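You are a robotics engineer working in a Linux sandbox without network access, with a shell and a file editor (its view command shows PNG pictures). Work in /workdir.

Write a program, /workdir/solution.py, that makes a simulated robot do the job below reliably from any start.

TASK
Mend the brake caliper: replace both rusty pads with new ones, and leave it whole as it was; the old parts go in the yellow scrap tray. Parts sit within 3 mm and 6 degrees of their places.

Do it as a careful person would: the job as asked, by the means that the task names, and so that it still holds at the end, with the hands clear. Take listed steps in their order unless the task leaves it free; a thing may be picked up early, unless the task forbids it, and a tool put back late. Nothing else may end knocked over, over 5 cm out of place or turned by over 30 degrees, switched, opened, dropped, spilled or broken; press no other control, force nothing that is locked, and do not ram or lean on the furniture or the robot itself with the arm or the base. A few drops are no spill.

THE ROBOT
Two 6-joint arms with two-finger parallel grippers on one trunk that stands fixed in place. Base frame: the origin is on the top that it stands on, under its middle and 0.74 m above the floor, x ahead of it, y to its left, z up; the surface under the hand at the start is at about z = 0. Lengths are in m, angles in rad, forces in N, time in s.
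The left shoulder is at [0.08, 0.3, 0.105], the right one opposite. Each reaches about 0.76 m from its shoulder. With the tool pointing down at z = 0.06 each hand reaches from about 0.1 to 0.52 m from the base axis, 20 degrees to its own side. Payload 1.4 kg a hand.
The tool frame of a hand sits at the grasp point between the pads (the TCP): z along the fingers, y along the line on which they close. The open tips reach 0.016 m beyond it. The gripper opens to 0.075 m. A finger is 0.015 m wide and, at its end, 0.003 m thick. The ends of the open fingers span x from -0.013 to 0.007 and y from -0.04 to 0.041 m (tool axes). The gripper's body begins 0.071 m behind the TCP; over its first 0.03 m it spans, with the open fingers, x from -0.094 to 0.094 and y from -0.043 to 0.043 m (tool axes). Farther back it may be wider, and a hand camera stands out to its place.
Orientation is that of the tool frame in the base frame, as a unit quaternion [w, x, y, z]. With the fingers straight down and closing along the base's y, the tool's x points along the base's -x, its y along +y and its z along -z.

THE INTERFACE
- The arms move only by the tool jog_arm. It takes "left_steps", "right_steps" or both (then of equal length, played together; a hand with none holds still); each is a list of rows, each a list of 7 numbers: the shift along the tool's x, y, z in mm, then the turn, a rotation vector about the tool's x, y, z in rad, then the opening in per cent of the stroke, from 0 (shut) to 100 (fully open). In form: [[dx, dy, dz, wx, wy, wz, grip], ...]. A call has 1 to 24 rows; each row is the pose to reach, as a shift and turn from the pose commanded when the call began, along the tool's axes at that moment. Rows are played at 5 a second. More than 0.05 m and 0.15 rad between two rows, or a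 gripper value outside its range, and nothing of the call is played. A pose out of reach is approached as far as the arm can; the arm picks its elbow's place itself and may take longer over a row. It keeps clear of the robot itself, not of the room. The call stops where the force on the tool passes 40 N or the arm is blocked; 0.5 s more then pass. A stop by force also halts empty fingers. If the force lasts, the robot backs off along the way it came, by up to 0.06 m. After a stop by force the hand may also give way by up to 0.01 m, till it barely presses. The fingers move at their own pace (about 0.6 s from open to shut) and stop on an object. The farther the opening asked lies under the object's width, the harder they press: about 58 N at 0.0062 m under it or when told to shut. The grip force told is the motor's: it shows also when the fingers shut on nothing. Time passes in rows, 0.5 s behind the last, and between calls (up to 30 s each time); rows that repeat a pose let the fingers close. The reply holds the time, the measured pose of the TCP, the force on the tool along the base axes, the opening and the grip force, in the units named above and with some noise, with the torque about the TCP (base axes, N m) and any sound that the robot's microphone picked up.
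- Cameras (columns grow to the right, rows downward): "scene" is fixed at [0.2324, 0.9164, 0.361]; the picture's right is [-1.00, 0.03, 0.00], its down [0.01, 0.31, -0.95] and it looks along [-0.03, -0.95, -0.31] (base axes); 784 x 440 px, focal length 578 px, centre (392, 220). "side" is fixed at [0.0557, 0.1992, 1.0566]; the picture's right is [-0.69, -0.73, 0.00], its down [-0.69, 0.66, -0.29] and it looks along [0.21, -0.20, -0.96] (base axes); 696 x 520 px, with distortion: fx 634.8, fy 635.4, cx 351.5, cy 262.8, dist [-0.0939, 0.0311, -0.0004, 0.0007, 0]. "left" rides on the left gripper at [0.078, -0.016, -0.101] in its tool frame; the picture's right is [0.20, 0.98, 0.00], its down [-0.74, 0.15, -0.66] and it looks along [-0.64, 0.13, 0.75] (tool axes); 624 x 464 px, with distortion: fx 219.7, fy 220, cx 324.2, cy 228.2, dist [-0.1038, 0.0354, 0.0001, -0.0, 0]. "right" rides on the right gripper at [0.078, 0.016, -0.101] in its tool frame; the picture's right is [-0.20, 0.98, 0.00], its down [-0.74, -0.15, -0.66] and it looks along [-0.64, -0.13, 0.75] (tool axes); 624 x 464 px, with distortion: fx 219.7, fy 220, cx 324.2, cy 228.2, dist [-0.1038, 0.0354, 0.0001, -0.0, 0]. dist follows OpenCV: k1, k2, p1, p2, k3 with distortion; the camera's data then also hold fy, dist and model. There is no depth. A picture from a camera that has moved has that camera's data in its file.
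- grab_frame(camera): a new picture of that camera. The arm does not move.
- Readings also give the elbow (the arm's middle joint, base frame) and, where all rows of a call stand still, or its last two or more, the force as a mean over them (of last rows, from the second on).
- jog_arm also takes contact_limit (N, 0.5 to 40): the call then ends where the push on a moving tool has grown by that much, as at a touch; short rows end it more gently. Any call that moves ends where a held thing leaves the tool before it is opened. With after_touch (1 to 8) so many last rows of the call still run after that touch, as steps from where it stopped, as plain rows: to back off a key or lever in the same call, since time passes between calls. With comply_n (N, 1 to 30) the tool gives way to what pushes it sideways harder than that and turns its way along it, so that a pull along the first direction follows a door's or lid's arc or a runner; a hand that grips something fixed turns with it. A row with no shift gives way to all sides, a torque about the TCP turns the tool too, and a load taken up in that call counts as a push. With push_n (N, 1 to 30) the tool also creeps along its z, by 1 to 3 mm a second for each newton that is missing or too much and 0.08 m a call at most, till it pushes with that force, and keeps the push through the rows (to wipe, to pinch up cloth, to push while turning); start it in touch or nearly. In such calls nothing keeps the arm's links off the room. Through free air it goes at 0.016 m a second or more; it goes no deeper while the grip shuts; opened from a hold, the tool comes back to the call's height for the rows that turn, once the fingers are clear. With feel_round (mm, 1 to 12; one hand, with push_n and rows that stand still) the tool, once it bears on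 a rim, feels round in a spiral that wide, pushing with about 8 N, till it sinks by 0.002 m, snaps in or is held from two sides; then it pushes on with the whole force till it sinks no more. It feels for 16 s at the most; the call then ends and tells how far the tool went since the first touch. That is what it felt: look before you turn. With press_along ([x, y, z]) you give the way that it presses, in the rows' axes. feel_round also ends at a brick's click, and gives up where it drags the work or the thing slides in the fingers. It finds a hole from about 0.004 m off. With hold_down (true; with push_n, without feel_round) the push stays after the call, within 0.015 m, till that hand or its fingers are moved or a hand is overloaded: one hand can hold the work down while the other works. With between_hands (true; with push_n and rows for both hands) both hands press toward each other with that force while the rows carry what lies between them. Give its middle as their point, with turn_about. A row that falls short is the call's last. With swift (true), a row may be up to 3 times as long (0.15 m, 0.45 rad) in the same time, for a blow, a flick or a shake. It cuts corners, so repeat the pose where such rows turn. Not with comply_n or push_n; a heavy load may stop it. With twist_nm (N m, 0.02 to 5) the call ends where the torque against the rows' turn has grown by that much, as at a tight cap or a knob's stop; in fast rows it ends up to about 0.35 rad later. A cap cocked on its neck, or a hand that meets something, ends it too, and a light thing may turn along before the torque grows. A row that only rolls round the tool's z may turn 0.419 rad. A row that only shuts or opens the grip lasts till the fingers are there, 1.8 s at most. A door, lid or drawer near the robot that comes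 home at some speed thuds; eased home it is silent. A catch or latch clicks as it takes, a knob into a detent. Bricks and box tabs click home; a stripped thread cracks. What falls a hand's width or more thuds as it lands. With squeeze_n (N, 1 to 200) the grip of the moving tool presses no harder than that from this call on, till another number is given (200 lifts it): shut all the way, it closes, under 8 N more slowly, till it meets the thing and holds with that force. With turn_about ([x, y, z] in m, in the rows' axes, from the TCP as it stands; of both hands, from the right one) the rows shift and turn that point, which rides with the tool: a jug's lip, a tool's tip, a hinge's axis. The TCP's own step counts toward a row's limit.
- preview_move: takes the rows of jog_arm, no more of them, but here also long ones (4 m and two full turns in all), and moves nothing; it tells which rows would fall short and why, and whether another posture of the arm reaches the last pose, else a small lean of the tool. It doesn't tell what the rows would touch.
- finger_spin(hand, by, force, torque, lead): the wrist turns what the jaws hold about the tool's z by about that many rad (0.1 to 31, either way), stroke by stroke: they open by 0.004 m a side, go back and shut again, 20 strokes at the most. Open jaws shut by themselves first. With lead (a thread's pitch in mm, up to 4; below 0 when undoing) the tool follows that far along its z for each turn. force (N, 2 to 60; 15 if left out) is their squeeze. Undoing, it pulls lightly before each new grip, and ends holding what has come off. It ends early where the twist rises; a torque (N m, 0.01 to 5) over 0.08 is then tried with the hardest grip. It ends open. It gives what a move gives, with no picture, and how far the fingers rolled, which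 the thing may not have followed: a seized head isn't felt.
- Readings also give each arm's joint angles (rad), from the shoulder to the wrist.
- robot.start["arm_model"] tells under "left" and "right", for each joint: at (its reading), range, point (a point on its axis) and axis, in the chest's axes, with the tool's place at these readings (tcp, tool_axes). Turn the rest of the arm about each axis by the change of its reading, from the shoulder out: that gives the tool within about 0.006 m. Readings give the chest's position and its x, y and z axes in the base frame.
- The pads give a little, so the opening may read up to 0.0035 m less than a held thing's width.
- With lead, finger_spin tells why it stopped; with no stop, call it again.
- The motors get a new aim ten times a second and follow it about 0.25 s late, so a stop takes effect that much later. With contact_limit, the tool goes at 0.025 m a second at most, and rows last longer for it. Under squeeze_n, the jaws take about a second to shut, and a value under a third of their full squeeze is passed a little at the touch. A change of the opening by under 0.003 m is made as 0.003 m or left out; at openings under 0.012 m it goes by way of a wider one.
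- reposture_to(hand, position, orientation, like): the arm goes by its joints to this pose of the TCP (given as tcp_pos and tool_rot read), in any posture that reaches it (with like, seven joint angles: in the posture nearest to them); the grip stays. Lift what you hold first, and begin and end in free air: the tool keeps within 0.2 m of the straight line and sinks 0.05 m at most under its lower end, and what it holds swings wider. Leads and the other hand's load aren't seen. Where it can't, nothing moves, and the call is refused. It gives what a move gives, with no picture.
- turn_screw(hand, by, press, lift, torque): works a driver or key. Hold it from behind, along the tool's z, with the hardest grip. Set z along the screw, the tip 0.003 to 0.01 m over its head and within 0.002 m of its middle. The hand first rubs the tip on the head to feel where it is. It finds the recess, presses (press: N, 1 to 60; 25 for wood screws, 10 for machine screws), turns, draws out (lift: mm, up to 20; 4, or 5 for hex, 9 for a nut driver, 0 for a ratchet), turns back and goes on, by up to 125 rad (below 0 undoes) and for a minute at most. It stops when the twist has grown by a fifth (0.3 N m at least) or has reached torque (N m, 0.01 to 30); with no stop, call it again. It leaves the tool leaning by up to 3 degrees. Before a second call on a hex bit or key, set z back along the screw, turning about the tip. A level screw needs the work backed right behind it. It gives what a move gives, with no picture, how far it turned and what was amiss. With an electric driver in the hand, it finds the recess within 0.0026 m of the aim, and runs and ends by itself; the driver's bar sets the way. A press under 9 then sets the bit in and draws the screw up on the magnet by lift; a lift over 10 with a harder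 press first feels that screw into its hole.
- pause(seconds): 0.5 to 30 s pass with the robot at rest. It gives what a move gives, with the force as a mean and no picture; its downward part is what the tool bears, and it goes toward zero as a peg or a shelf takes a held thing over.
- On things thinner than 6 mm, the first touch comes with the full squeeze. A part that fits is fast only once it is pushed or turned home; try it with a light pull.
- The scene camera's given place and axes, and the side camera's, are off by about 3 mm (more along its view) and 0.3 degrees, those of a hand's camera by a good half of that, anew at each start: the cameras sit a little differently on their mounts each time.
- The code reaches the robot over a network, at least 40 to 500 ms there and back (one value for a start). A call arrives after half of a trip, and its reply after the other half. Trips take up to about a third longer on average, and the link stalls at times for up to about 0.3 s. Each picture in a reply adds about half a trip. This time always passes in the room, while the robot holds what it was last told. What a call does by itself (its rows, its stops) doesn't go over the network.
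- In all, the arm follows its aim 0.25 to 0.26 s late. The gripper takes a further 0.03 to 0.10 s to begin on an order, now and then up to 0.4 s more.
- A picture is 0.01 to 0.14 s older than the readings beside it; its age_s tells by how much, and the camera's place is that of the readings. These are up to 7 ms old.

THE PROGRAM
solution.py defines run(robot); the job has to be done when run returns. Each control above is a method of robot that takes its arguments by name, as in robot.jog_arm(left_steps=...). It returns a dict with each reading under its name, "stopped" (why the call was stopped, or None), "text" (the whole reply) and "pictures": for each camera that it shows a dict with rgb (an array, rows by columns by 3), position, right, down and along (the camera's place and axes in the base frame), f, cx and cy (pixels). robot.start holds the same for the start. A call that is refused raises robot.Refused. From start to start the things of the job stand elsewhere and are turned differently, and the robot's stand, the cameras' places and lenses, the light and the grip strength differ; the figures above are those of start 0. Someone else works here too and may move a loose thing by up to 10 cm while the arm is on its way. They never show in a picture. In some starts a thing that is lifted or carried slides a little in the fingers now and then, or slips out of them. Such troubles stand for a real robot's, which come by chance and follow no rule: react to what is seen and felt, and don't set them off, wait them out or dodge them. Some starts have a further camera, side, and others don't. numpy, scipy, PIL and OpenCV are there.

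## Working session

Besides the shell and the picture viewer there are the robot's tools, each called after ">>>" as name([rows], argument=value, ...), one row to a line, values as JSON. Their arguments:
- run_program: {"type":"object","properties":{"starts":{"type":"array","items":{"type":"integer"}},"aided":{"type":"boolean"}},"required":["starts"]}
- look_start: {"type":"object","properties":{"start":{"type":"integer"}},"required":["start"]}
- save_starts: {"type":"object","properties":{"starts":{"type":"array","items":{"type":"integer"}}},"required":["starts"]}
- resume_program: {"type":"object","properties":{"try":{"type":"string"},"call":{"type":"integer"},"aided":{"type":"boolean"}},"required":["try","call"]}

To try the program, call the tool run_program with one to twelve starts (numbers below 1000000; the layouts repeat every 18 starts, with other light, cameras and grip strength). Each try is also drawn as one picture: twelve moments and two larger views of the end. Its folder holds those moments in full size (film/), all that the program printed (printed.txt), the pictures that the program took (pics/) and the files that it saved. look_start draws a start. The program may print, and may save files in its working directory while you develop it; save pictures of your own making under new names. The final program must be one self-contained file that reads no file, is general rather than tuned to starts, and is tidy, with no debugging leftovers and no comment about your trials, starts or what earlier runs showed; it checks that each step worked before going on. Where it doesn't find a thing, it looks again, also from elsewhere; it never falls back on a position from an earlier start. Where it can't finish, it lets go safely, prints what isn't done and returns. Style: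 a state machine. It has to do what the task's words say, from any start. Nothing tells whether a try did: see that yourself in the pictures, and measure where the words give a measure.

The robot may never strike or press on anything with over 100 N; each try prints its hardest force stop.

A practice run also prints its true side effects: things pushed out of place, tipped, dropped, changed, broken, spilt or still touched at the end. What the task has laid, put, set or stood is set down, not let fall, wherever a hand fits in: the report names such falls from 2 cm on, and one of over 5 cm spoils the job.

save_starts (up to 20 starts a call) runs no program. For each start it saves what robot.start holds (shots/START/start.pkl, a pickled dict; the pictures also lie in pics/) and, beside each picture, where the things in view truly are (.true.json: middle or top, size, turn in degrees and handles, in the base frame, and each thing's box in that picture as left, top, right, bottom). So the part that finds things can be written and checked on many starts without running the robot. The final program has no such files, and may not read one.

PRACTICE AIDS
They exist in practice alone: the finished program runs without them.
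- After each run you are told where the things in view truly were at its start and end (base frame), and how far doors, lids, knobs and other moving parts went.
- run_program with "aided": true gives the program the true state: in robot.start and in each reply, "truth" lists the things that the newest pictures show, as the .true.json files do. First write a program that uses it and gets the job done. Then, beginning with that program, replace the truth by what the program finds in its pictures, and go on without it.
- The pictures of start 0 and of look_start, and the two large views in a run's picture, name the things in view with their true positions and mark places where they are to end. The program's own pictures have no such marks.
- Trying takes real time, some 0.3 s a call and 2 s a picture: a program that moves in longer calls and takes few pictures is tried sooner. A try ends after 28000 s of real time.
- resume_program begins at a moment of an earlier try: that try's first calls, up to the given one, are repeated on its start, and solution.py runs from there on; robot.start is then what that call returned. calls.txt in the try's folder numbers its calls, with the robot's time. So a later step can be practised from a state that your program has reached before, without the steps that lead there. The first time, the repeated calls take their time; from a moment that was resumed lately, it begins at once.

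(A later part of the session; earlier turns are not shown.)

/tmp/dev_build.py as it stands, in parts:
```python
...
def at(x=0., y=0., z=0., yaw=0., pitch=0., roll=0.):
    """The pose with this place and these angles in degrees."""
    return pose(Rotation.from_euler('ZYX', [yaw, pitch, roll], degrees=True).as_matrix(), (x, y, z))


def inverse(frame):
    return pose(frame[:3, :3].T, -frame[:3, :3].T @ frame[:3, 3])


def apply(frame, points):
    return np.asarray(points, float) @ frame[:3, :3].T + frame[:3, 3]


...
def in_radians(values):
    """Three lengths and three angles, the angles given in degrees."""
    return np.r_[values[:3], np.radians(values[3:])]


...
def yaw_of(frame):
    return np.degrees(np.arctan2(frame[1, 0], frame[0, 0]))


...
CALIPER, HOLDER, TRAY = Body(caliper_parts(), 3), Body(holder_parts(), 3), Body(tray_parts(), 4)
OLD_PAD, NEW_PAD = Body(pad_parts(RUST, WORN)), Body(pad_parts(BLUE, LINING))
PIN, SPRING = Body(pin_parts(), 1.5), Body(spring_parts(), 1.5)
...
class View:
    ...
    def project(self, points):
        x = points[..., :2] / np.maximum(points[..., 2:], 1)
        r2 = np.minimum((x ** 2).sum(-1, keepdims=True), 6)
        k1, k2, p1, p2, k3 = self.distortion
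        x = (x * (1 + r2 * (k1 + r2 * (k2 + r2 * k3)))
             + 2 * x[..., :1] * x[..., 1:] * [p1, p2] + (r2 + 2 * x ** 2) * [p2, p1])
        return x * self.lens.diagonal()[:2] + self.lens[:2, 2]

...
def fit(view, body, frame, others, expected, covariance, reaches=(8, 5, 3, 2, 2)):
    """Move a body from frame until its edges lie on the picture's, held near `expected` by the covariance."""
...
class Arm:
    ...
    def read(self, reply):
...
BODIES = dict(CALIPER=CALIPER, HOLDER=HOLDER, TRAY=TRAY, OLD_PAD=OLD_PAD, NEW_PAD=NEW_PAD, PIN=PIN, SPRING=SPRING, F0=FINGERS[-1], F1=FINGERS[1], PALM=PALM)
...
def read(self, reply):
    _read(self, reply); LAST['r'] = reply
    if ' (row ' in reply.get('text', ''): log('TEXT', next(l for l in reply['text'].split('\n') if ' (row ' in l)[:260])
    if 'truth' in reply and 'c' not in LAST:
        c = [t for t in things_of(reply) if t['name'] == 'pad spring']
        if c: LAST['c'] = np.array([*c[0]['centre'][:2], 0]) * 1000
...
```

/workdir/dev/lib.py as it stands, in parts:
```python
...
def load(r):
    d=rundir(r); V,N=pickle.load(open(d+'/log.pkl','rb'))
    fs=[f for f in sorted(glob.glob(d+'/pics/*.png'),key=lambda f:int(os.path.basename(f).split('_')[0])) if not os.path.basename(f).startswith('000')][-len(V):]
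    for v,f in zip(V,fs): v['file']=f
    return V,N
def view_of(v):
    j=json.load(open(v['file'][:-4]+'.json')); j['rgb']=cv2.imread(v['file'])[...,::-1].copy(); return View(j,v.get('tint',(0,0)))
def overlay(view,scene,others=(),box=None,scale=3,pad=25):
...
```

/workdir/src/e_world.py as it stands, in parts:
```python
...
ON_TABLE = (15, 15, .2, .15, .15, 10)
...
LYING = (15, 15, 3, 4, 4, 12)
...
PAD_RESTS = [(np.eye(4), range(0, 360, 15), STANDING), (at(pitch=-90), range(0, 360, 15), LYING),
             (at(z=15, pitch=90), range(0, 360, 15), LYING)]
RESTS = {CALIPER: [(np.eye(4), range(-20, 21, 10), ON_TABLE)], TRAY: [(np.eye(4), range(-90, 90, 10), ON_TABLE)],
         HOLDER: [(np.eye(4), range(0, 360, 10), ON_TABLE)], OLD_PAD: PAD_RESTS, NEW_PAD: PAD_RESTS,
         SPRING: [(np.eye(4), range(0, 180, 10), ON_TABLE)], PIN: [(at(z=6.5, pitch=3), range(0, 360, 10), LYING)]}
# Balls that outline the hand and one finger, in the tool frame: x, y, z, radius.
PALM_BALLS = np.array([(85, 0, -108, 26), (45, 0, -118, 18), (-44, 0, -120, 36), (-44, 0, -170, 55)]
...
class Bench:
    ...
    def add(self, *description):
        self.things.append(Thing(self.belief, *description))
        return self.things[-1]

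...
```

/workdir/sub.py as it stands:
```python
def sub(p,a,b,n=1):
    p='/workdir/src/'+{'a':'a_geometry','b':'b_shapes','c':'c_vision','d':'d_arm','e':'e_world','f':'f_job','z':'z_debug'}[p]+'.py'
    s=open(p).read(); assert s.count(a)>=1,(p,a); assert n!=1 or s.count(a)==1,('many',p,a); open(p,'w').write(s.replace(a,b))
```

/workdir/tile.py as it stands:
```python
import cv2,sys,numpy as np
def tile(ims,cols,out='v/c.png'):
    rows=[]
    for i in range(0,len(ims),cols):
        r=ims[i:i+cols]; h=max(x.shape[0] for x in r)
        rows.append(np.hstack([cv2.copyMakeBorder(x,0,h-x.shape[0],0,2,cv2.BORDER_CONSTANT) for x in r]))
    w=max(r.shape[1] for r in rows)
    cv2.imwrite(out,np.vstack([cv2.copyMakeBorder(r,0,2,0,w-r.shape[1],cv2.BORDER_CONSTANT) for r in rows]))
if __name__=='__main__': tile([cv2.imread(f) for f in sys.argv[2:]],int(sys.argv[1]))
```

```bash
cd /workdir && ls dev; cat dev/lib.py; cat dev/drop_spring.py; cat dev/cov.py; cat mont2.py; python - <<'EOF'
import pickle,glob,numpy as np
s=pickle.load(open(sorted(glob.glob('/workdir/shots/*/start.pkl'))[0],'rb'))
print(np.degrees(np.array(s['arm_model']['left']['range'])).round(), np.degrees(s['arm_model']['left']['at']).round())
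EOF
```

```text
ba1.py
balls.py
base.py
c1.py
c2.py
col.py
cov.py
drop_spring.py
e1.py
e2.py
e3.py
e4.py
exp.py
fp.pkl
g1.py
g2.py
joint.py
lay.pkl
lib.py
m1.py
m2.py
mock.py
models.py
p003.pkl
par.pkl
par2.pkl
pins_only.py
plan.py
pops.py
reach.py
refit.py
s1.py
sl.py
t1.py
t2.py
t3.py
t4.py
t5.py
t6.py
t7.py
t8.py
t9.py
u1.py
vis.py
w1.py
w2.py
w3.py
w4.py
w5.py
w6.py
y_test.py
import os, sys, glob, json
sys.path.insert(0,'/workdir')
from tile import tile
exec(''.join(open(f).read() for f in sorted(glob.glob('/workdir/src/[a-z]_*.py'))).replace("OUT = open('out.txt', 'w')","OUT = sys.stdout"),globals())
def rundir(r): return sorted(glob.glob(f'/workdir/runs/{r}*'))[-1]
def load(r):
    d=rundir(r); V,N=pickle.load(open(d+'/log.pkl','rb'))
    fs=[f for f in sorted(glob.glob(d+'/pics/*.png'),key=lambda f:int(os.path.basename(f).split('_')[0])) if not os.path.basename(f).startswith('000')][-len(V):]
    for v,f in zip(V,fs): v['file']=f
    return V,N
def view_of(v):
    j=json.load(open(v['file'][:-4]+'.json')); j['rgb']=cv2.imread(v['file'])[...,::-1].copy(); return View(j,v.get('tint',(0,0)))
def overlay(view,scene,others=(),box=None,scale=3,pad=25):
    im=cv2.resize((view.image[...,::-1]*255).astype(np.uint8),None,fx=scale,fy=scale,interpolation=cv2.INTER_CUBIC); allp=[]
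    for n,(b,T) in enumerate(scene):
        e=visible_edges(view,b,T,list(others)); allp.append(np.clip(view.project(apply(T,b.corners)),0,view.size))
        if e is None: continue
        for p in (e[1]+.5)*scale-.5: cv2.circle(im,(int(round(p[0]*16)),int(round(p[1]*16))),14,[(0,255,0),(255,0,255),(255,255,0),(0,255,255),(0,0,255)][n%5],-1,cv2.LINE_AA,4)
    if box is None:
        p=np.vstack(allp); box=np.r_[np.maximum(p.min(0)-pad,0),p.max(0)+pad].astype(int)
    return im[box[1]*scale:box[3]*scale,box[0]*scale:box[2]*scale]


# practice harness: carry the spring to and fro and open the fingers on the way
RNG = []
_travel = Arm.travel
def travel(self, goal, height=CRUISE):
    if self.load and JOB[0].part is JOB[0].spring and JOB[0].armed:
        JOB[0].armed = False
        route = self.route(goal, height); k = RNG[0].integers(1, max(len(route) - 2, 2))
        self.send(route[:k], 32., .14)
        log('##### DROP', show(offset(inverse(JOB[0].caliper.pose) @ JOB[0].spring.pose, np.eye(4))))
        opening, self.load = self.load + 14, None
        self.set_opening(opening)
        log('##### LANDED', true_things(JOB[0], 'pad spring'))
        JOB[0].patience = 10
        raise Trouble('dropped')
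    _travel(self, goal, height)
Arm.travel = travel
JOB = []
class DropJob(Job):
    phase, armed = 0, True
    def steps(self):
        if not JOB: JOB.append(self); RNG.append(np.random.default_rng(int(abs(self.holder.pose[0, 3] * 1000))))
        goal = 'seated' if self.phase % 2 else 'table'
        if self.spring.place == goal and self.phase < PHASES:
            log('##### PHASE DONE', self.phase); self.phase += 1; self.armed = True; self.patience = 10
            return self.steps()
        if self.phase >= PHASES: return []
        return [(self.pins, 'parked', self.draw_pin), ({0: self.spring}, goal, self.seat_spring if self.phase % 2 else self.set_down)]
Job0, Job = Job, DropJob
PHASES = 8
exec(open('/workdir/dev/mock.py').read())
def setup(k):
    m=Mock(k); j=Job(m)
    j.caliper.is_now('table',ON_TABLE,None,m.C); j.tray.is_now('table',ON_TABLE,None,m.T['tray'][1]); j.holder.is_now('table',ON_TABLE,None,m.T['holder'][1])
    for s in SIGNS:
        j.pins[s].is_now('parked',IN_LUG,j.caliper,*pin_in_lug(s,70.5)); j.old_pads[s].lose(); j.new_pads[s].is_now('seated',IN_SLOT,j.caliper,PAD_SEATS[s])
    return m,j
def tab_grip(arm,end,heading,tilt):
    return Grip(arm,tool_at((20*end,0,12.5),heading,tilt,(-1,0,7.5)),26,14,20)
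def wing_grip(arm,end,heading,tilt):
    return Grip(arm,tool_at((0,14*end,6),heading,tilt,(-1,0,12)),32,20,20)
if __name__=='__main__':
  rows=[]
  for k in (6,2,7,3):
    m,j=setup(k); sp=j.spring
    xs=np.arange(110,400,10); ys=m.C[1,3]+np.arange(-220,160,10); yaws=np.arange(0,180,15)
    F=np.array([at(x,y,0,yaw=w) for x in xs for y in ys for w in yaws])
    L=(inverse(m.C)@F)[:,:3,3]; F[:,2,3]=np.where((abs(L[:,0])<75)&(abs(L[:,1])<100),8,0)
    ok=np.array([not ((abs(l[0])<70)&(abs(l[1])<85)) for l in L])
    def cover(grips): return np.max([j.bench.ease(sp,g,F) for g in grips],axis=0)
    A=cover([bar_grip(*h) for h in itertools.product(j.arms,(-90,90),(10,25))])
    A2=np.maximum(A,cover([bar_grip(*h) for h in itertools.product(j.arms,(-90,90),(-20,0,40))]))
    B=np.maximum(A2,cover([tab_grip(a,e,h,t) for a in j.arms for e in SIGNS for h in (0,180) for t in (0,20,35,50)]))
    W=np.maximum(B,cover([wing_grip(a,e,h,t) for a in j.arms for e in SIGNS for h in (90,-90) for t in (0,20,35,50)]))
    ims=[]
    for E in (A,A2,B,W):
        im=((E>2)*ok).reshape(len(xs),len(ys),-1).mean(2); print(k,round(((E>2)*ok).sum()/ok.sum(),2),end=' | ')
        im=cv2.applyColorMap((im*255).astype(np.uint8),cv2.COLORMAP_VIRIDIS); im[~ok.reshape(len(xs),len(ys),-1)[:,:,0]]=(0,0,160)
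        ims.append(np.pad(cv2.resize(im[::-1,::-1],None,fx=9,fy=9,interpolation=0),((3,3),(3,3),(0,0)),constant_values=255))
    print(m.C[:2,3]); rows.append(np.hstack(ims))
  cv2.imwrite('/workdir/v/c.png',np.vstack(rows))
import sys,glob,cv2,numpy as np
cols=int(sys.argv[1]); sc=float(sys.argv[2]); ims=[]
for a in sys.argv[3:]:
    run,idx=a.split(':')
    d=sorted(glob.glob(f'/workdir/runs/{run}*'))[-1]
    fs=sorted([f for f in glob.glob(d+'/pics/*.png') if not f.split('/')[-1].startswith('000')],key=lambda f:int(f.split('/')[-1].split('_')[0]))
    for k in idx.split(','):
        im=cv2.imread(fs[int(k)])[0:330,40:600]
        im=cv2.resize(im,None,fx=sc,fy=sc,interpolation=cv2.INTER_CUBIC)
        cv2.putText(im,f'{run[-3:]} #{k}',(5,18),0,.6,(255,255,255),2); ims.append(im)
while len(ims)%cols: ims.append(ims[0]*0)
cv2.imwrite('/workdir/v/c.png',np.vstack([np.hstack(ims[i:i+cols]) for i in range(0,len(ims),cols)]))
[[-148.  173.]
 [ -88.  118.]
 [   0.    0.]
 [   2.  175.]
 [ -88.   88.]
 [   2.  178.]
 [-118.  118.]] [ 0. 25.  0. 74. 81. 90.  0.]
```

```bash
cd /workdir && for d in runs/041*; do echo "== $d"; grep -E '^#####|^found|^TROUBLE' $d/out.txt | cut -c1-150 | uniq | head -12; done
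```

```text
== runs/041_start200
##### DROP [-145.0 53.1 115.5 2.8 0.2 39.1]
##### LANDED [([-154, 151, 7], 123.0, 179)]
TROUBLE dropped [([-154, 151, 7], 123.0, 179)]
found spring table [206.5 99.8 -0.0 0.0 -0.0 31.1] []
##### PHASE DONE 0
TROUBLE the spring is not where it was []
found spring fallen [210.1 97.4 7.0 2.8 -37.4 27.4] []
TROUBLE the spring is not where it was []
found spring fallen [206.1 97.3 1.2 -1.7 11.9 28.8] []
TROUBLE the spring is not where it was []
found spring fallen [207.3 100.2 -1.2 2.0 -2.1 30.6] []
TROUBLE the hand does not get down to the spring [([-149, 152, 7], 125.0, 172)]
== runs/041_start201
##### DROP [-87.9 50.7 116.2 1.3 -0.3 -33.1]
##### LANDED [([-23, 127, 6], 155.0, 180)]
TROUBLE dropped [([-23, 127, 6], 155.0, 180)]
found spring table [283.6 79.0 -0.0 -0.0 0.0 -115.5] [([-23, 127, 6], 155.0, 180)]
##### PHASE DONE 0
TROUBLE there is no way to take the spring [([-23, 127, 6], 155.0, 180)]
found spring table [283.0 79.0 -0.0 -0.0 0.0 -115.6] [([-23, 127, 6], 155.0, 180)]
TROUBLE there is no way to take the spring [([-23, 127, 6], 155.0, 180)]
found spring table [282.8 78.8 0.0 -0.0 0.0 -113.9] [([-23, 127, 6], 155.0, 180)]
TROUBLE there is no way to take the spring [([-23, 127, 6], 155.0, 180)]
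found spring table [282.9 78.7 -0.0 -0.0 0.0 -115.1] [([-23, 127, 6], 155.0, 180)]
TROUBLE there is no way to take the spring [([-23, 127, 6], 155.0, 180)]
== runs/041_start202
##### DROP [-1.1 -2.4 114.9 -0.0 0.0 -0.3]
##### LANDED [([-1, 0, 87], -91.0, 0)]
TROUBLE dropped [([-1, 0, 87], -91.0, 0)]
found spring ajar [256.8 111.1 83.8 17.3 0.5 1.4] [([-1, 0, 87], -91.0, 0)]
##### PHASE DONE 0
##### DROP [-20.7 -46.8 116.2 -0.1 0.1 -11.8]
##### LANDED [([7, -171, 19], -65.0, 35)]
TROUBLE dropped [([7, -171, 19], -65.0, 35)]
found spring fallen [204.9 129.8 28.7 17.7 -65.6 -18.0] [([7, -171, 19], -65.0, 35)]
TROUBLE there is no way to take the spring [([7, -171, 19], -65.0, 35)]
found spring fallen [268.8 -65.6 12.0 1.3 -28.3 28.8] [([7, -171, 19], -65.0, 35)]
##### PHASE DONE 1
== runs/041_start204
##### DROP [-21.4 11.4 114.2 1.3 0.4 -5.7]
##### LANDED [([-25, 23, 94], -86.0, 16)]
TROUBLE dropped [([-25, 23, 94], -86.0, 16)]
found spring fallen [332.1 121.3 87.1 -15.2 2.2 4.5] [([-25, 23, 94], -86.0, 16)]
##### PHASE DONE 0
##### DROP [-106.2 66.8 115.7 0.3 0.1 0.2]
##### LANDED [([-228, -45, 6], 151.0, 180)]
TROUBLE dropped [([-228, -45, 6], 151.0, 180)]
found spring fallen [124.7 54.2 -0.1 -1.5 7.1 59.4] [([-228, -45, 6], 151.0, 180)]
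TROUBLE the spring is not where it was [([-228, -45, 6], 151.0, 180)]
found spring fallen [113.6 64.6 17.8 24.6 24.8 52.4] [([-228, -45, 6], 151.0, 180)]
TROUBLE the spring is not where it was [([-228, -45, 6], 151.0, 180)]
== runs/041_start205
##### DROP [-2.1 -1.7 114.3 0.1 -0.1 0.0]
##### LANDED [([-5, -1, 92], -90.0, 14)]
TROUBLE dropped [([-5, -1, 92], -90.0, 14)]
found spring fallen [346.6 150.7 85.8 1.6 -17.5 1.1] [([-5, -1, 92], -90.0, 14)]
##### PHASE DONE 0
##### DROP [-0.4 -111.9 115.8 4.3 1.1 35.5]
##### LANDED []
TROUBLE dropped []
found spring table [317.5 -32.4 0.0 0.0 0.0 52.7] []
TROUBLE the spring is not where it was []
found spring table [320.3 -33.0 -0.0 0.0 -0.0 52.1] []
TROUBLE the spring is not where it was []
== runs/041_start209
##### DROP [-80.6 -44.4 114.5 1.9 0.1 7.4]
##### LANDED []
TROUBLE dropped []
found spring table [165.9 4.8 -0.0 0.0 0.0 43.0] []
##### PHASE DONE 0
TROUBLE the spring is not where it was []
found spring fallen [169.6 4.1 -0.6 2.5 -2.8 40.2] []
TROUBLE the spring is not where it was []
found spring fallen [258.5 -8.3 26.3 15.2 -70.8 54.2] []
TROUBLE there is no way to take the spring []
found spring fallen [258.9 12.2 50.5 10.4 -70.5 54.5] []
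TROUBLE there is no way to take the spring []
```

```bash
cd /workdir && python - <<'EOF'
exec(open('/workdir/sub.py').read())
sub('e',"""RESTS = {CALIPER: [(np.eye(4), range(-20, 21, 10), ON_TABLE)], TRAY: [(np.eye(4), range(-90, 90, 10), ON_TABLE)],
         HOLDER: [(np.eye(4), range(0, 360, 10), ON_TABLE)], OLD_PAD: PAD_RESTS, NEW_PAD: PAD_RESTS,
         SPRING: [(np.eye(4), range(0, 180, 10), ON_TABLE)], PIN: [(at(z=6.5, pitch=3), range(0, 360, 10), LYING)]}
""","""SPRING_RESTS = [(rest, range(0, 180, 10), ON_TABLE) for rest in (np.eye(4), at(z=13, roll=180))]
RESTS = {CALIPER: [(np.eye(4), range(-20, 21, 10), ON_TABLE)], TRAY: [(np.eye(4), range(-90, 90, 10), ON_TABLE)],
         HOLDER: [(np.eye(4), range(0, 360, 10), ON_TABLE)], OLD_PAD: PAD_RESTS, NEW_PAD: PAD_RESTS,
         SPRING: SPRING_RESTS, PIN: [(at(z=6.5, pitch=3), range(0, 360, 10), LYING)]}
""")
EOF
cat > dev/x1.py <<'EOF'
exec(open('/workdir/dev/lib.py').read())
ims=[]
for r in ('041_start200','041_start209','041_start204','041_start205','041_start201'):
    V,N=load(r); seen=set(); c=0
    for n in N:
        if n['name']=='spring' and n['place'] in('table','fallen') and n['view'] not in seen:
            W=n['camera']@n['pose']
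            if W[2,3]>8 or W[2,2]<.9: continue
            seen.add(n['view']); v=V[n['view']]; view=view_of(v); cam=n['camera']
            others=[(BODIES[b],T) for b,T in n['others'] if b]
            out=[]
            for rest in (np.eye(4),at(z=13,roll=180)):
                best=None
                for dx,dy in itertools.product((-6,0,6),repeat=2):
                    S=inverse(cam)@at(W[0,3]+dx,W[1,3]+dy,0,yaw=yaw_of(W))@rest
                    R=np.kron(np.eye(2),cam[:3,:3].T); cov=R@np.diag(in_radians((15,15,2,1,1,10))**2)@R.T
                    f=fit(view,SPRING,S,others,S,cov,(10,7,5,3,2,2))
                    if best is None or f.quality*f.count**.5>best.quality*best.count**.5: best=f
                out.append(best)
            print(r,n['view'],round(np.linalg.norm(n['pose'][:3,3])),[(round(f.quality,2),f.count) for f in out])
            if c<2 and out[1].count>60:
                c+=1
                p=view.project(apply(out[1].pose,SPRING.middle)).astype(int); box=np.r_[np.maximum(p-55,0),np.maximum(p-55,0)+110]
                a=overlay(view,[],box=box,scale=4); b=overlay(view,[(SPRING,out[1].pose)],others,box=box,scale=4)
                if a.shape[:2]==(440,440): ims.append(np.vstack([a,b]))
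            if len(seen)>7: break
ims=ims[:8]
while len(ims)%4: ims.append(ims[0]*0)
cv2.imwrite('/workdir/v/c.png',np.vstack([np.hstack(ims[i:i+4]) for i in range(0,len(ims),4)]))
EOF
python dev/x1.py
```

```text
041_start200 30 277 [(np.float64(0.59), np.int64(181)), (np.float64(0.82), np.int64(282))]
041_start200 31 194 [(np.float64(0.5), np.int64(145)), (np.float64(0.71), np.int64(230))]
041_start200 32 171 [(np.float64(0.44), np.int64(97)), (np.float64(0.82), np.int64(206))]
041_start200 38 269 [(np.float64(0.47), np.int64(136)), (np.float64(0.71), np.int64(206))]
041_start200 39 234 [(np.float64(0.42), np.int64(140)), (np.float64(0.81), np.int64(260))]
041_start200 40 277 [(np.float64(0.59), np.int64(194)), (np.float64(0.79), np.int64(278))]
041_start200 41 235 [(np.float64(0.91), np.int64(216)), (np.float64(0.95), np.int64(225))]
041_start200 42 182 [(np.float64(0.7), np.int64(149)), (np.float64(0.84), np.int64(168))]
041_start209 28 306 [(np.float64(0.67), np.int64(204)), (np.float64(0.91), np.int64(302))]
041_start209 29 222 [(np.float64(0.33), np.int64(88)), (np.float64(0.72), np.int64(259))]
041_start209 30 280 [(np.float64(0.6), np.int64(193)), (np.float64(0.74), np.int64(253))]
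041_start209 31 222 [(np.float64(0.38), np.int64(121)), (np.float64(0.76), np.int64(269))]
041_start209 39 306 [(np.float64(0.71), np.int64(213)), (np.float64(0.89), np.int64(293))]
041_start209 40 215 [(np.float64(0.3), np.int64(117)), (np.float64(0.71), np.int64(254))]
041_start209 41 279 [(np.float64(0.57), np.int64(188)), (np.float64(0.81), np.int64(263))]
041_start209 42 170 [(np.float64(0.28), np.int64(90)), (np.float64(0.63), np.int64(229))]
041_start204 35 154 [(np.float64(0.8), np.int64(271)), (np.float64(0.28), np.int64(90))]
041_start204 36 209 [(np.float64(0.86), np.int64(249)), (np.float64(0.56), np.int64(179))]
041_start204 37 165 [(np.float64(0.92), np.int64(212)), (np.float64(0.46), np.int64(178))]
041_start204 38 144 [(np.float64(0.8), np.int64(193)), (np.float64(0.37), np.int64(83))]
041_start204 54 267 [(np.float64(0.52), np.int64(155)), (np.float64(0.78), np.int64(246))]
041_start204 55 197 [(np.float64(0.36), np.int64(128)), (np.float64(0.7), np.int64(252))]
041_start204 101 266 [(np.float64(0.5), np.int64(144)), (np.float64(0.86), np.int64(241))]
041_start204 102 232 [(np.float64(0.43), np.int64(162)), (np.float64(0.82), np.int64(283))]
041_start205 36 162 [(np.float64(0.89), np.int64(202)), (np.float64(0.45), np.int64(90))]
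041_start205 37 212 [(np.float64(0.84), np.int64(239)), (np.float64(0.58), np.int64(191))]
041_start205 38 168 [(np.float64(0.88), np.int64(222)), (np.float64(0.57), np.int64(210))]
041_start205 39 145 [(np.float64(0.87), np.int64(198)), (np.float64(0.32), np.int64(100))]
041_start205 41 330 [(np.float64(0.61), np.int64(202)), (np.float64(0.9), np.int64(277))]
041_start205 42 213 [(np.float64(0.69), np.int64(175)), (np.float64(0.82), np.int64(262))]
041_start205 43 166 [(np.float64(0.51), np.int64(161)), (np.float64(0.87), np.int64(293))]
041_start205 44 145 [(np.float64(0.37), np.int64(113)), (np.float64(0.8), np.int64(208))]
041_start201 30 307 [(np.float64(0.81), np.int64(246)), (np.float64(0.94), np.int64(314))]
041_start201 31 307 [(np.float64(0.83), np.int64(263)), (np.float64(0.92), np.int64(328))]
041_start201 32 306 [(np.float64(0.83), np.int64(223)), (np.float64(0.94), np.int64(324))]
041_start201 33 307 [(np.float64(0.84), np.int64(266)), (np.float64(0.92), np.int64(324))]
041_start201 34 307 [(np.float64(0.79), np.int64(214)), (np.float64(0.91), np.int64(316))]
041_start201 35 307 [(np.float64(0.82), np.int64(221)), (np.float64(0.94), np.int64(322))]
041_start201 36 307 [(np.float64(0.83), np.int64(263)), (np.float64(0.94), np.int64(317))]
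041_start201 37 307 [(np.float64(0.83), np.int64(225)), (np.float64(0.91), np.int64(316))]
```

View /workdir/v/c.png

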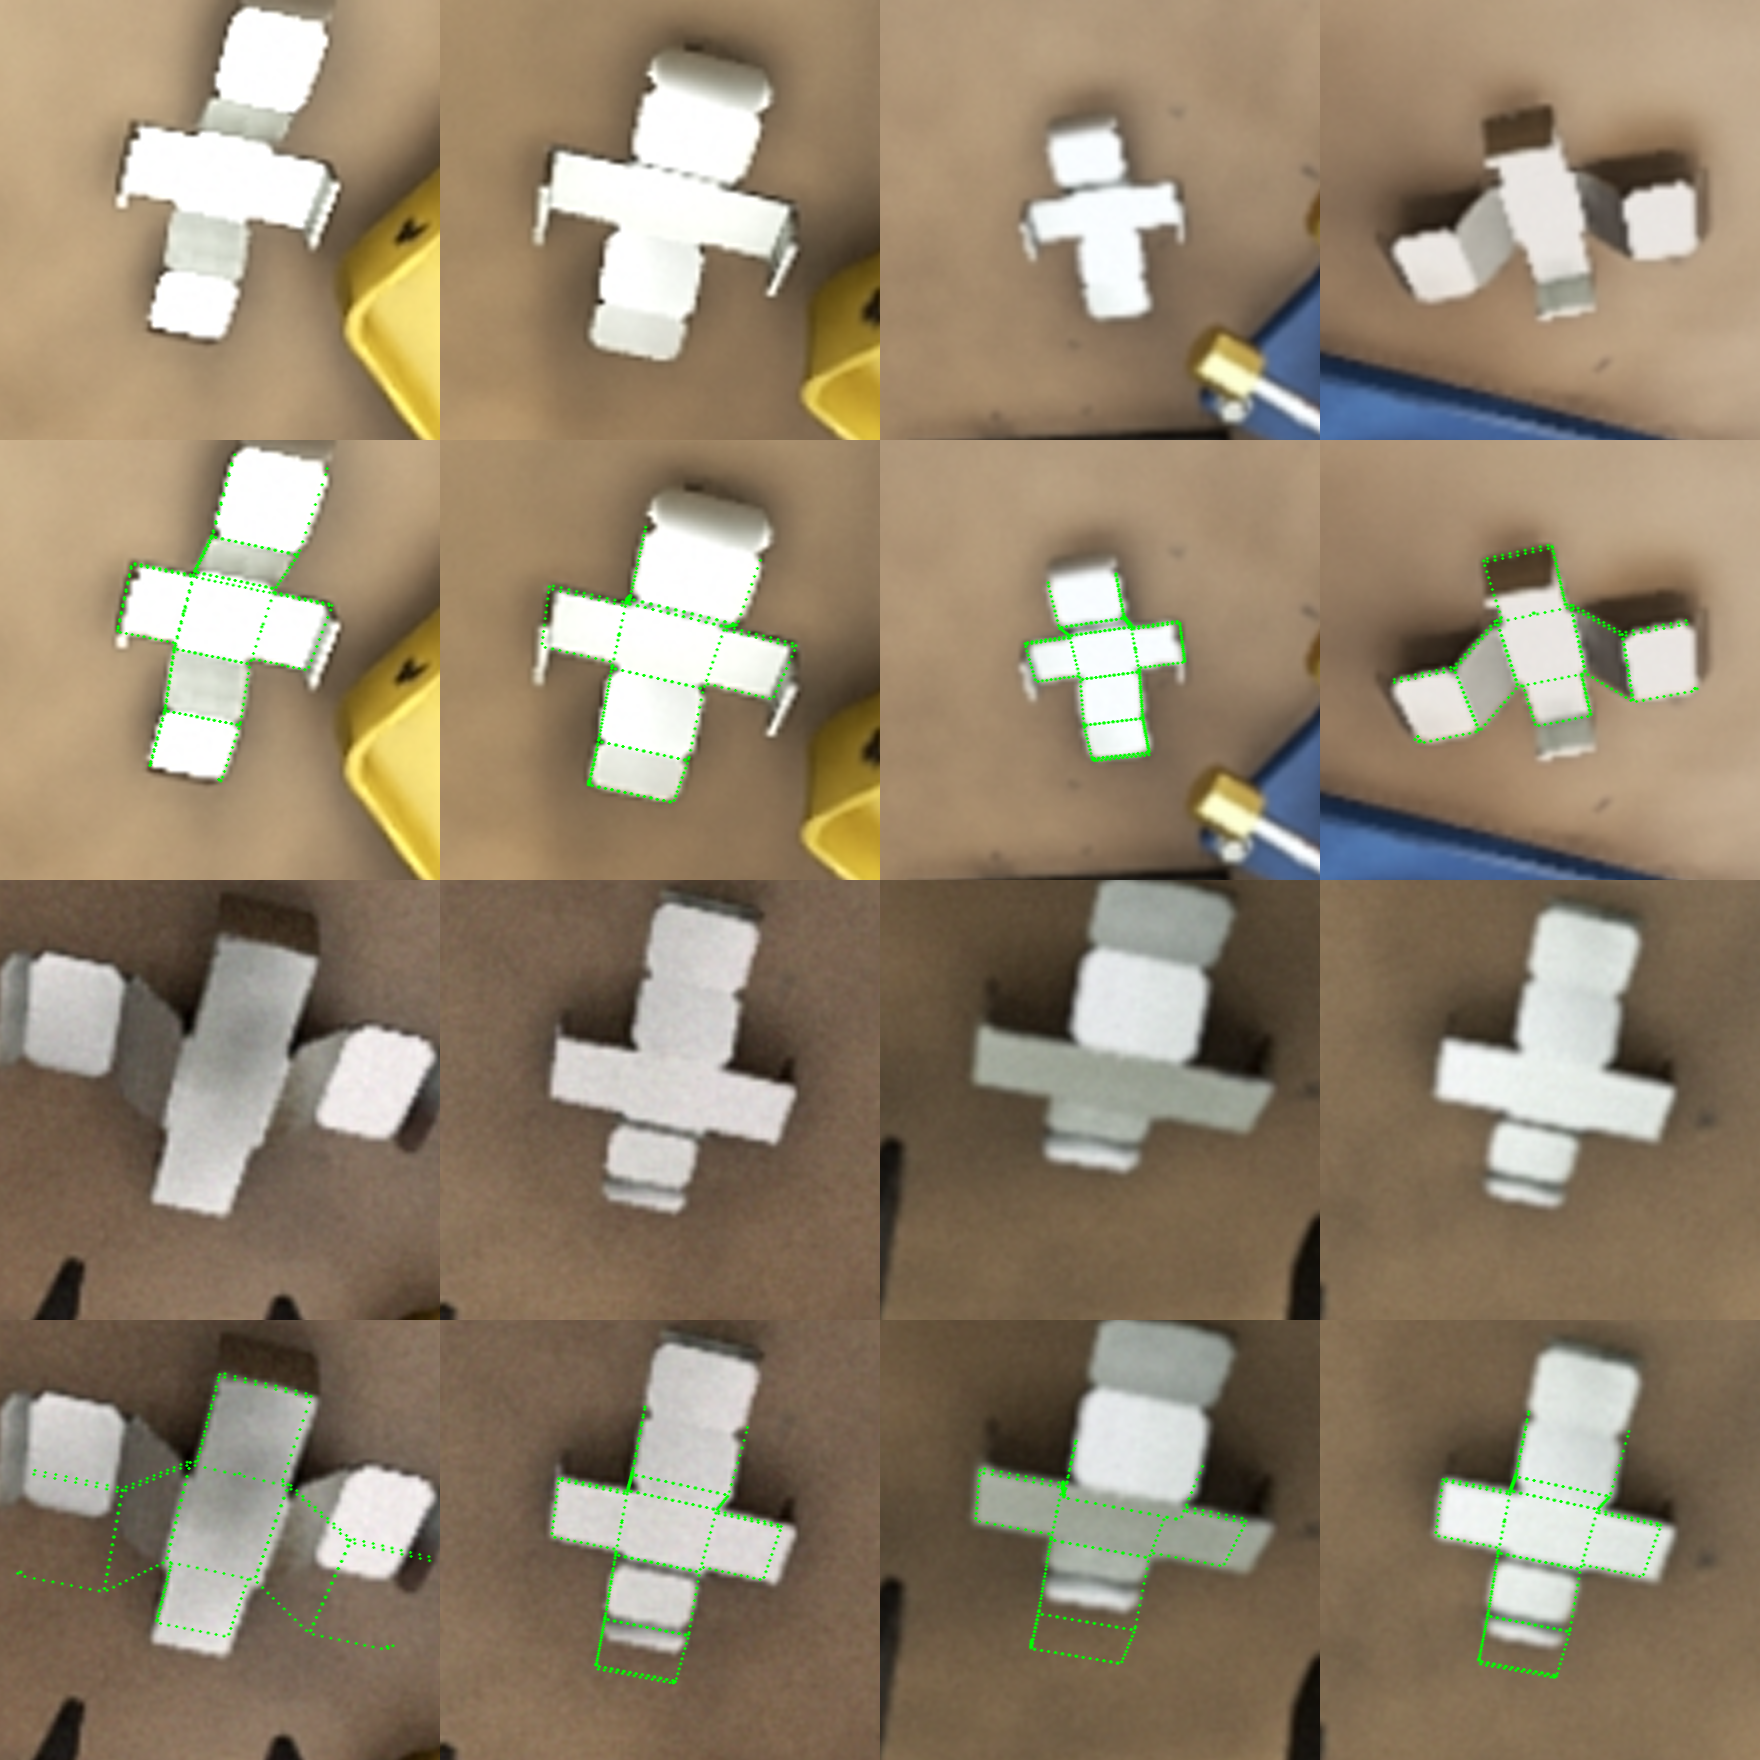

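```bash
cd /workdir && cat dev/mock.py dev/m2.py
```

```text
# offline stand-in for the robot: ideal arms, pictures rendered from the program's own shapes. Finds logic errors only.
exec(open('/workdir/dev/lib.py').read().replace('"OUT = sys.stdout"','"OUT = open(\'/tmp/mock_%d.txt\' % os.getpid(), \'w\')"'))
RGB={RED:(190,45,40),BLUE:(55,95,165),YELLOW:(215,190,65),RUST:(135,78,42),STEEL:(200,200,196),DARK:(62,62,60),TABLE:(165,134,104),LINING:(105,94,78),WORN:(52,40,30),HAND:(55,55,53),MIRROR:(190,190,186)}
RGB=np.array([RGB[k] for k in range(11)],np.float32)
class Mock:
    class Refused(Exception): pass
    def __init__(s,k,events=()):
        s.start=pickle.load(open(f'/workdir/shots/{k%18}/start.pkl','rb')); s.events=list(events); s.calls=0; s.clock=0; s.pics=0
        c,h,psi,_,_=pickle.load(open('/workdir/dev/lay.pkl','rb'))[k%18]
        C=s.C=at(*np.array(c)*1000); H=at(*np.array(h)*1000,yaw=psi)
        s.T={'caliper':[CALIPER,C],'tray':[TRAY,at(-40,255)@C],'holder':[HOLDER,H],'spring':[SPRING,C@SPRING_SEAT]}
        for d in SIGNS: s.T.update({f'pin{d}':[PIN,C@PIN_SEATS[d]],f'old{d}':[OLD_PAD,C@PAD_SEATS[d]],f'new{d}':[NEW_PAD,H@HOLDER_SEATS[d]]})
        s.arms={n:Arm(s,n,Belief()) for n in ('left','right')}; s.held={}; s.R={k:v for k,v in s.start.items()}
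        for n,a in s.arms.items(): a.tool=a.command=a.reading; a.view=View(s.start['pictures'][n]); a.R=a.view.rays(np.stack(np.meshgrid(np.arange(624),np.arange(464)),-1))
    def reply(s,stop=None,heard=None):
        r=dict(s.R,stopped=stop,heard=heard,clock=round(s.clock,1),text='')
        for n,a in s.arms.items():
            q=Rotation.from_matrix(a.tool[:3,:3]).as_quat(); J=np.zeros(7); J[a.used]=a.solve(a.tool)
            r.update({n+'_tcp_pos':a.tool[:3,3]/1000,n+'_tool_rot':[q[3],*q[:3]],n+'_joint angles':J,n+'_grip_width':a.width/1000})
        return r
    def floor(s,name,F):
        B=s.T[name][0]; m=apply(F,B.middle); l=apply(inverse(s.C),m); low=apply(F,B.corners)[:,2].min()
        if abs(l[0])<25 and abs(l[1])<20: return (81.5 if B is SPRING else 30)-low
        t=apply(inverse(s.T['tray'][1]),m); h=apply(inverse(s.T['holder'][1]),m)
        return (4 if abs(t[0])<80 and abs(t[1])<100 else 10 if abs(h[0])<70 and abs(h[1])<45 else 0)-low
    def settle(s,name):
        B,F=s.T[name]
        if B is PIN: return
        if B is not SPRING and F[2,2]<.9:
            up=F[2,0]>0; m=apply(F,B.middle); yaw=np.degrees(np.arctan2(F[1,1],F[0,1]))-90
            F=at(m[0],m[1],0,yaw=yaw,pitch=-90 if up else 90)@at(*-B.middle)
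        s.T[name][1]=at(z=s.floor(name,F))@F
    def jog_arm(s,left_steps=None,right_steps=None,**o):
        n='left' if left_steps else 'right'; a=s.arms[n]; rows=left_steps or right_steps; s.calls+=1; base=a.command; heard=None
        assert 1<=len(rows)<=24; s.clock+=.2*len(rows)+.8
        for row in rows:
            T=base@pose(rotation(row[3:6]),row[:3]); assert distance(T,a.command)<50 and angle(T,a.command)<8.6,'row'; a.command=T
            if a.margin(T)<-25: print('far',n,a.margin(T))
            if n in s.held:
                name,rel=s.held[n]
                if name[:3]=='pin':
                    d=int(name[3:]); x=(inverse(s.C@PIN_SEATS[d])@T@rel)[0,3]
                    if x>0: heard='snap'
                    T=s.C@PIN_SEATS[d]@at(x=min(x,0))@inverse(rel)
                else: T=at(z=max(0,s.floor(name,T@rel)))@T
                s.T[name][1]=T@rel
            a.tool=T; w=row[6]*.75
            for e in list(s.events):
                if e[0](s):
                    s.events.remove(e); was=n in s.held; e[1](s)
                    if was and n not in s.held: a.width=0; a.command=a.tool; return s.reply('the held thing left the tool')
            if n in s.held and w>a.width: s.settle(s.held.pop(n)[0])
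            if n not in s.held:
                if w<1 and a.width>1:
                    for name,(B,F) in s.T.items():
                        if name in('caliper','tray','holder'): continue
                        ys=np.arange(-a.width/2,a.width/2,.25); P=np.array([(x,y,z) for y in ys for x in (-5,-2,1,4) for z in np.arange(2,15.1,.5)])
                        L=apply(inverse(F)@T,P); ins=(np.maximum.reduceat(B.planes[:,:3]@L.T+B.planes[:,3:],B.first)<0).any(0)
                        if ins.any(): y=P[ins,1]; w=np.ptp(y)+.25; s.T[name][1]=F=T@at(y=-(y.max()+y.min())/2)@inverse(T)@F; s.held[n]=(name,inverse(T)@F); break
                for d in SIGNS:
                    S=s.C@PIN_SEATS[d]; p=(inverse(S)@T)[:3,3]; x=-(inverse(S)@s.T[f'pin{d}'][1])[0,3]
                    if abs(p[1])<14 and abs(p[2])<14 and 17.7-x<p[0]<17.7 and abs((inverse(S)@T)[0,1])>.9 and w+8>x: s.T[f'pin{d}'][1]=S@at(x=-w-8)
                a.width=w
        return s.reply(None,heard)
    def preview_move(s,**k):
        assert len(list(k.values())[0])<=24; return dict(text='every row is in reach')
    def grab_frame(s,camera):
        a=s.arms[camera]; cam=a.tool@a.mount; s.pics+=1
        sc=a.own_parts()+[(B,inverse(cam)@F) for B,F in s.T.values()]
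        R=a.R.reshape(464,624,3)[:340].reshape(-1,3)
        d,m,f=cast(sc,R); shade=np.ones(len(f))
        for i,(B,F) in enumerate(sc):
            k=(f>=0)&(f//OWN_FACES==i); N=B.planes[f[k]%OWN_FACES,:3]@(cam@F)[:3,:3].T; shade[k]=.78+.25*N@[-.4,.3,.85]
        im=np.full((464,624,3),50,np.float32); im[:340]=(RGB[m]*shade[:,None]).reshape(340,624,3)
        im=np.clip(cv2.GaussianBlur(im,(0,0),.7)+np.random.randn(464,624,3)*1.5,0,255).astype(np.uint8)
        if os.environ.get('PICS'): cv2.imwrite(f'/tmp/m_{s.pics-1}.png',im[...,::-1])
        return dict(pictures={camera:dict(s.start['pictures'][camera],rgb=im)})
    def report(s):
        for n,(B,F) in s.T.items():
            if n[:3] in('pin','new','spr'):
                seat=SPRING_SEAT if n=='spring' else (PIN_SEATS if n[0]=='p' else PAD_SEATS)[int(n[3:])]
                e=offset(inverse(s.C)@F,seat); print(n,round(np.linalg.norm(e[:3]),1),round(np.degrees(np.linalg.norm(e[3:]))),end='; ')
            if n[:3]=='old': print(n,apply(inverse(s.T['tray'][1])@F,B.middle).round(),end='; ')
        print(s.calls,'calls',s.pics,'pics',round(s.clock),OUT.name)
def holding(name,z=0,side=None): return lambda s: any(h[0]==name and side in(None,n) for n,h in s.held.items()) and s.T[name][1][2,3]>z
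def drop(name,F):
    def f(s): s.held={n:h for n,h in s.held.items() if h[0]!=name}; s.T[name][1]=F(s); s.settle(name)
    return f
def move(names,M):
    def f(s):
        c=at(*s.T[names[0]][1][:3,3])
        for n in names: s.T[n][1]=c@M@inverse(c)@s.T[n][1]
    return f
def save(end=True): pass
exec(open('/workdir/dev/mock.py').read())
k=sys.argv[1]; OUT=open(f'/tmp/mock_E{k}.txt','w')
def gone(name):
    def f(s): s.T[name][1]=at(2000,2000,0)
    return f
if k=='a': m=Mock(4); m.events=[(holding('old-1',90),gone('tray'))]
if k=='b': m=Mock(12); m.events=[(holding('old-1',90),move(['tray'],at(-60,70,yaw=20))),(holding('old1',90),move(['holder','new-1','new1'],at(-50,-80,yaw=-25))),(holding('spring',110),drop('spring',lambda s:at(170,-30,20,yaw=40)))]
run(m); print(k,end=': '); m.report(); print('held at end',m.held.keys())
```

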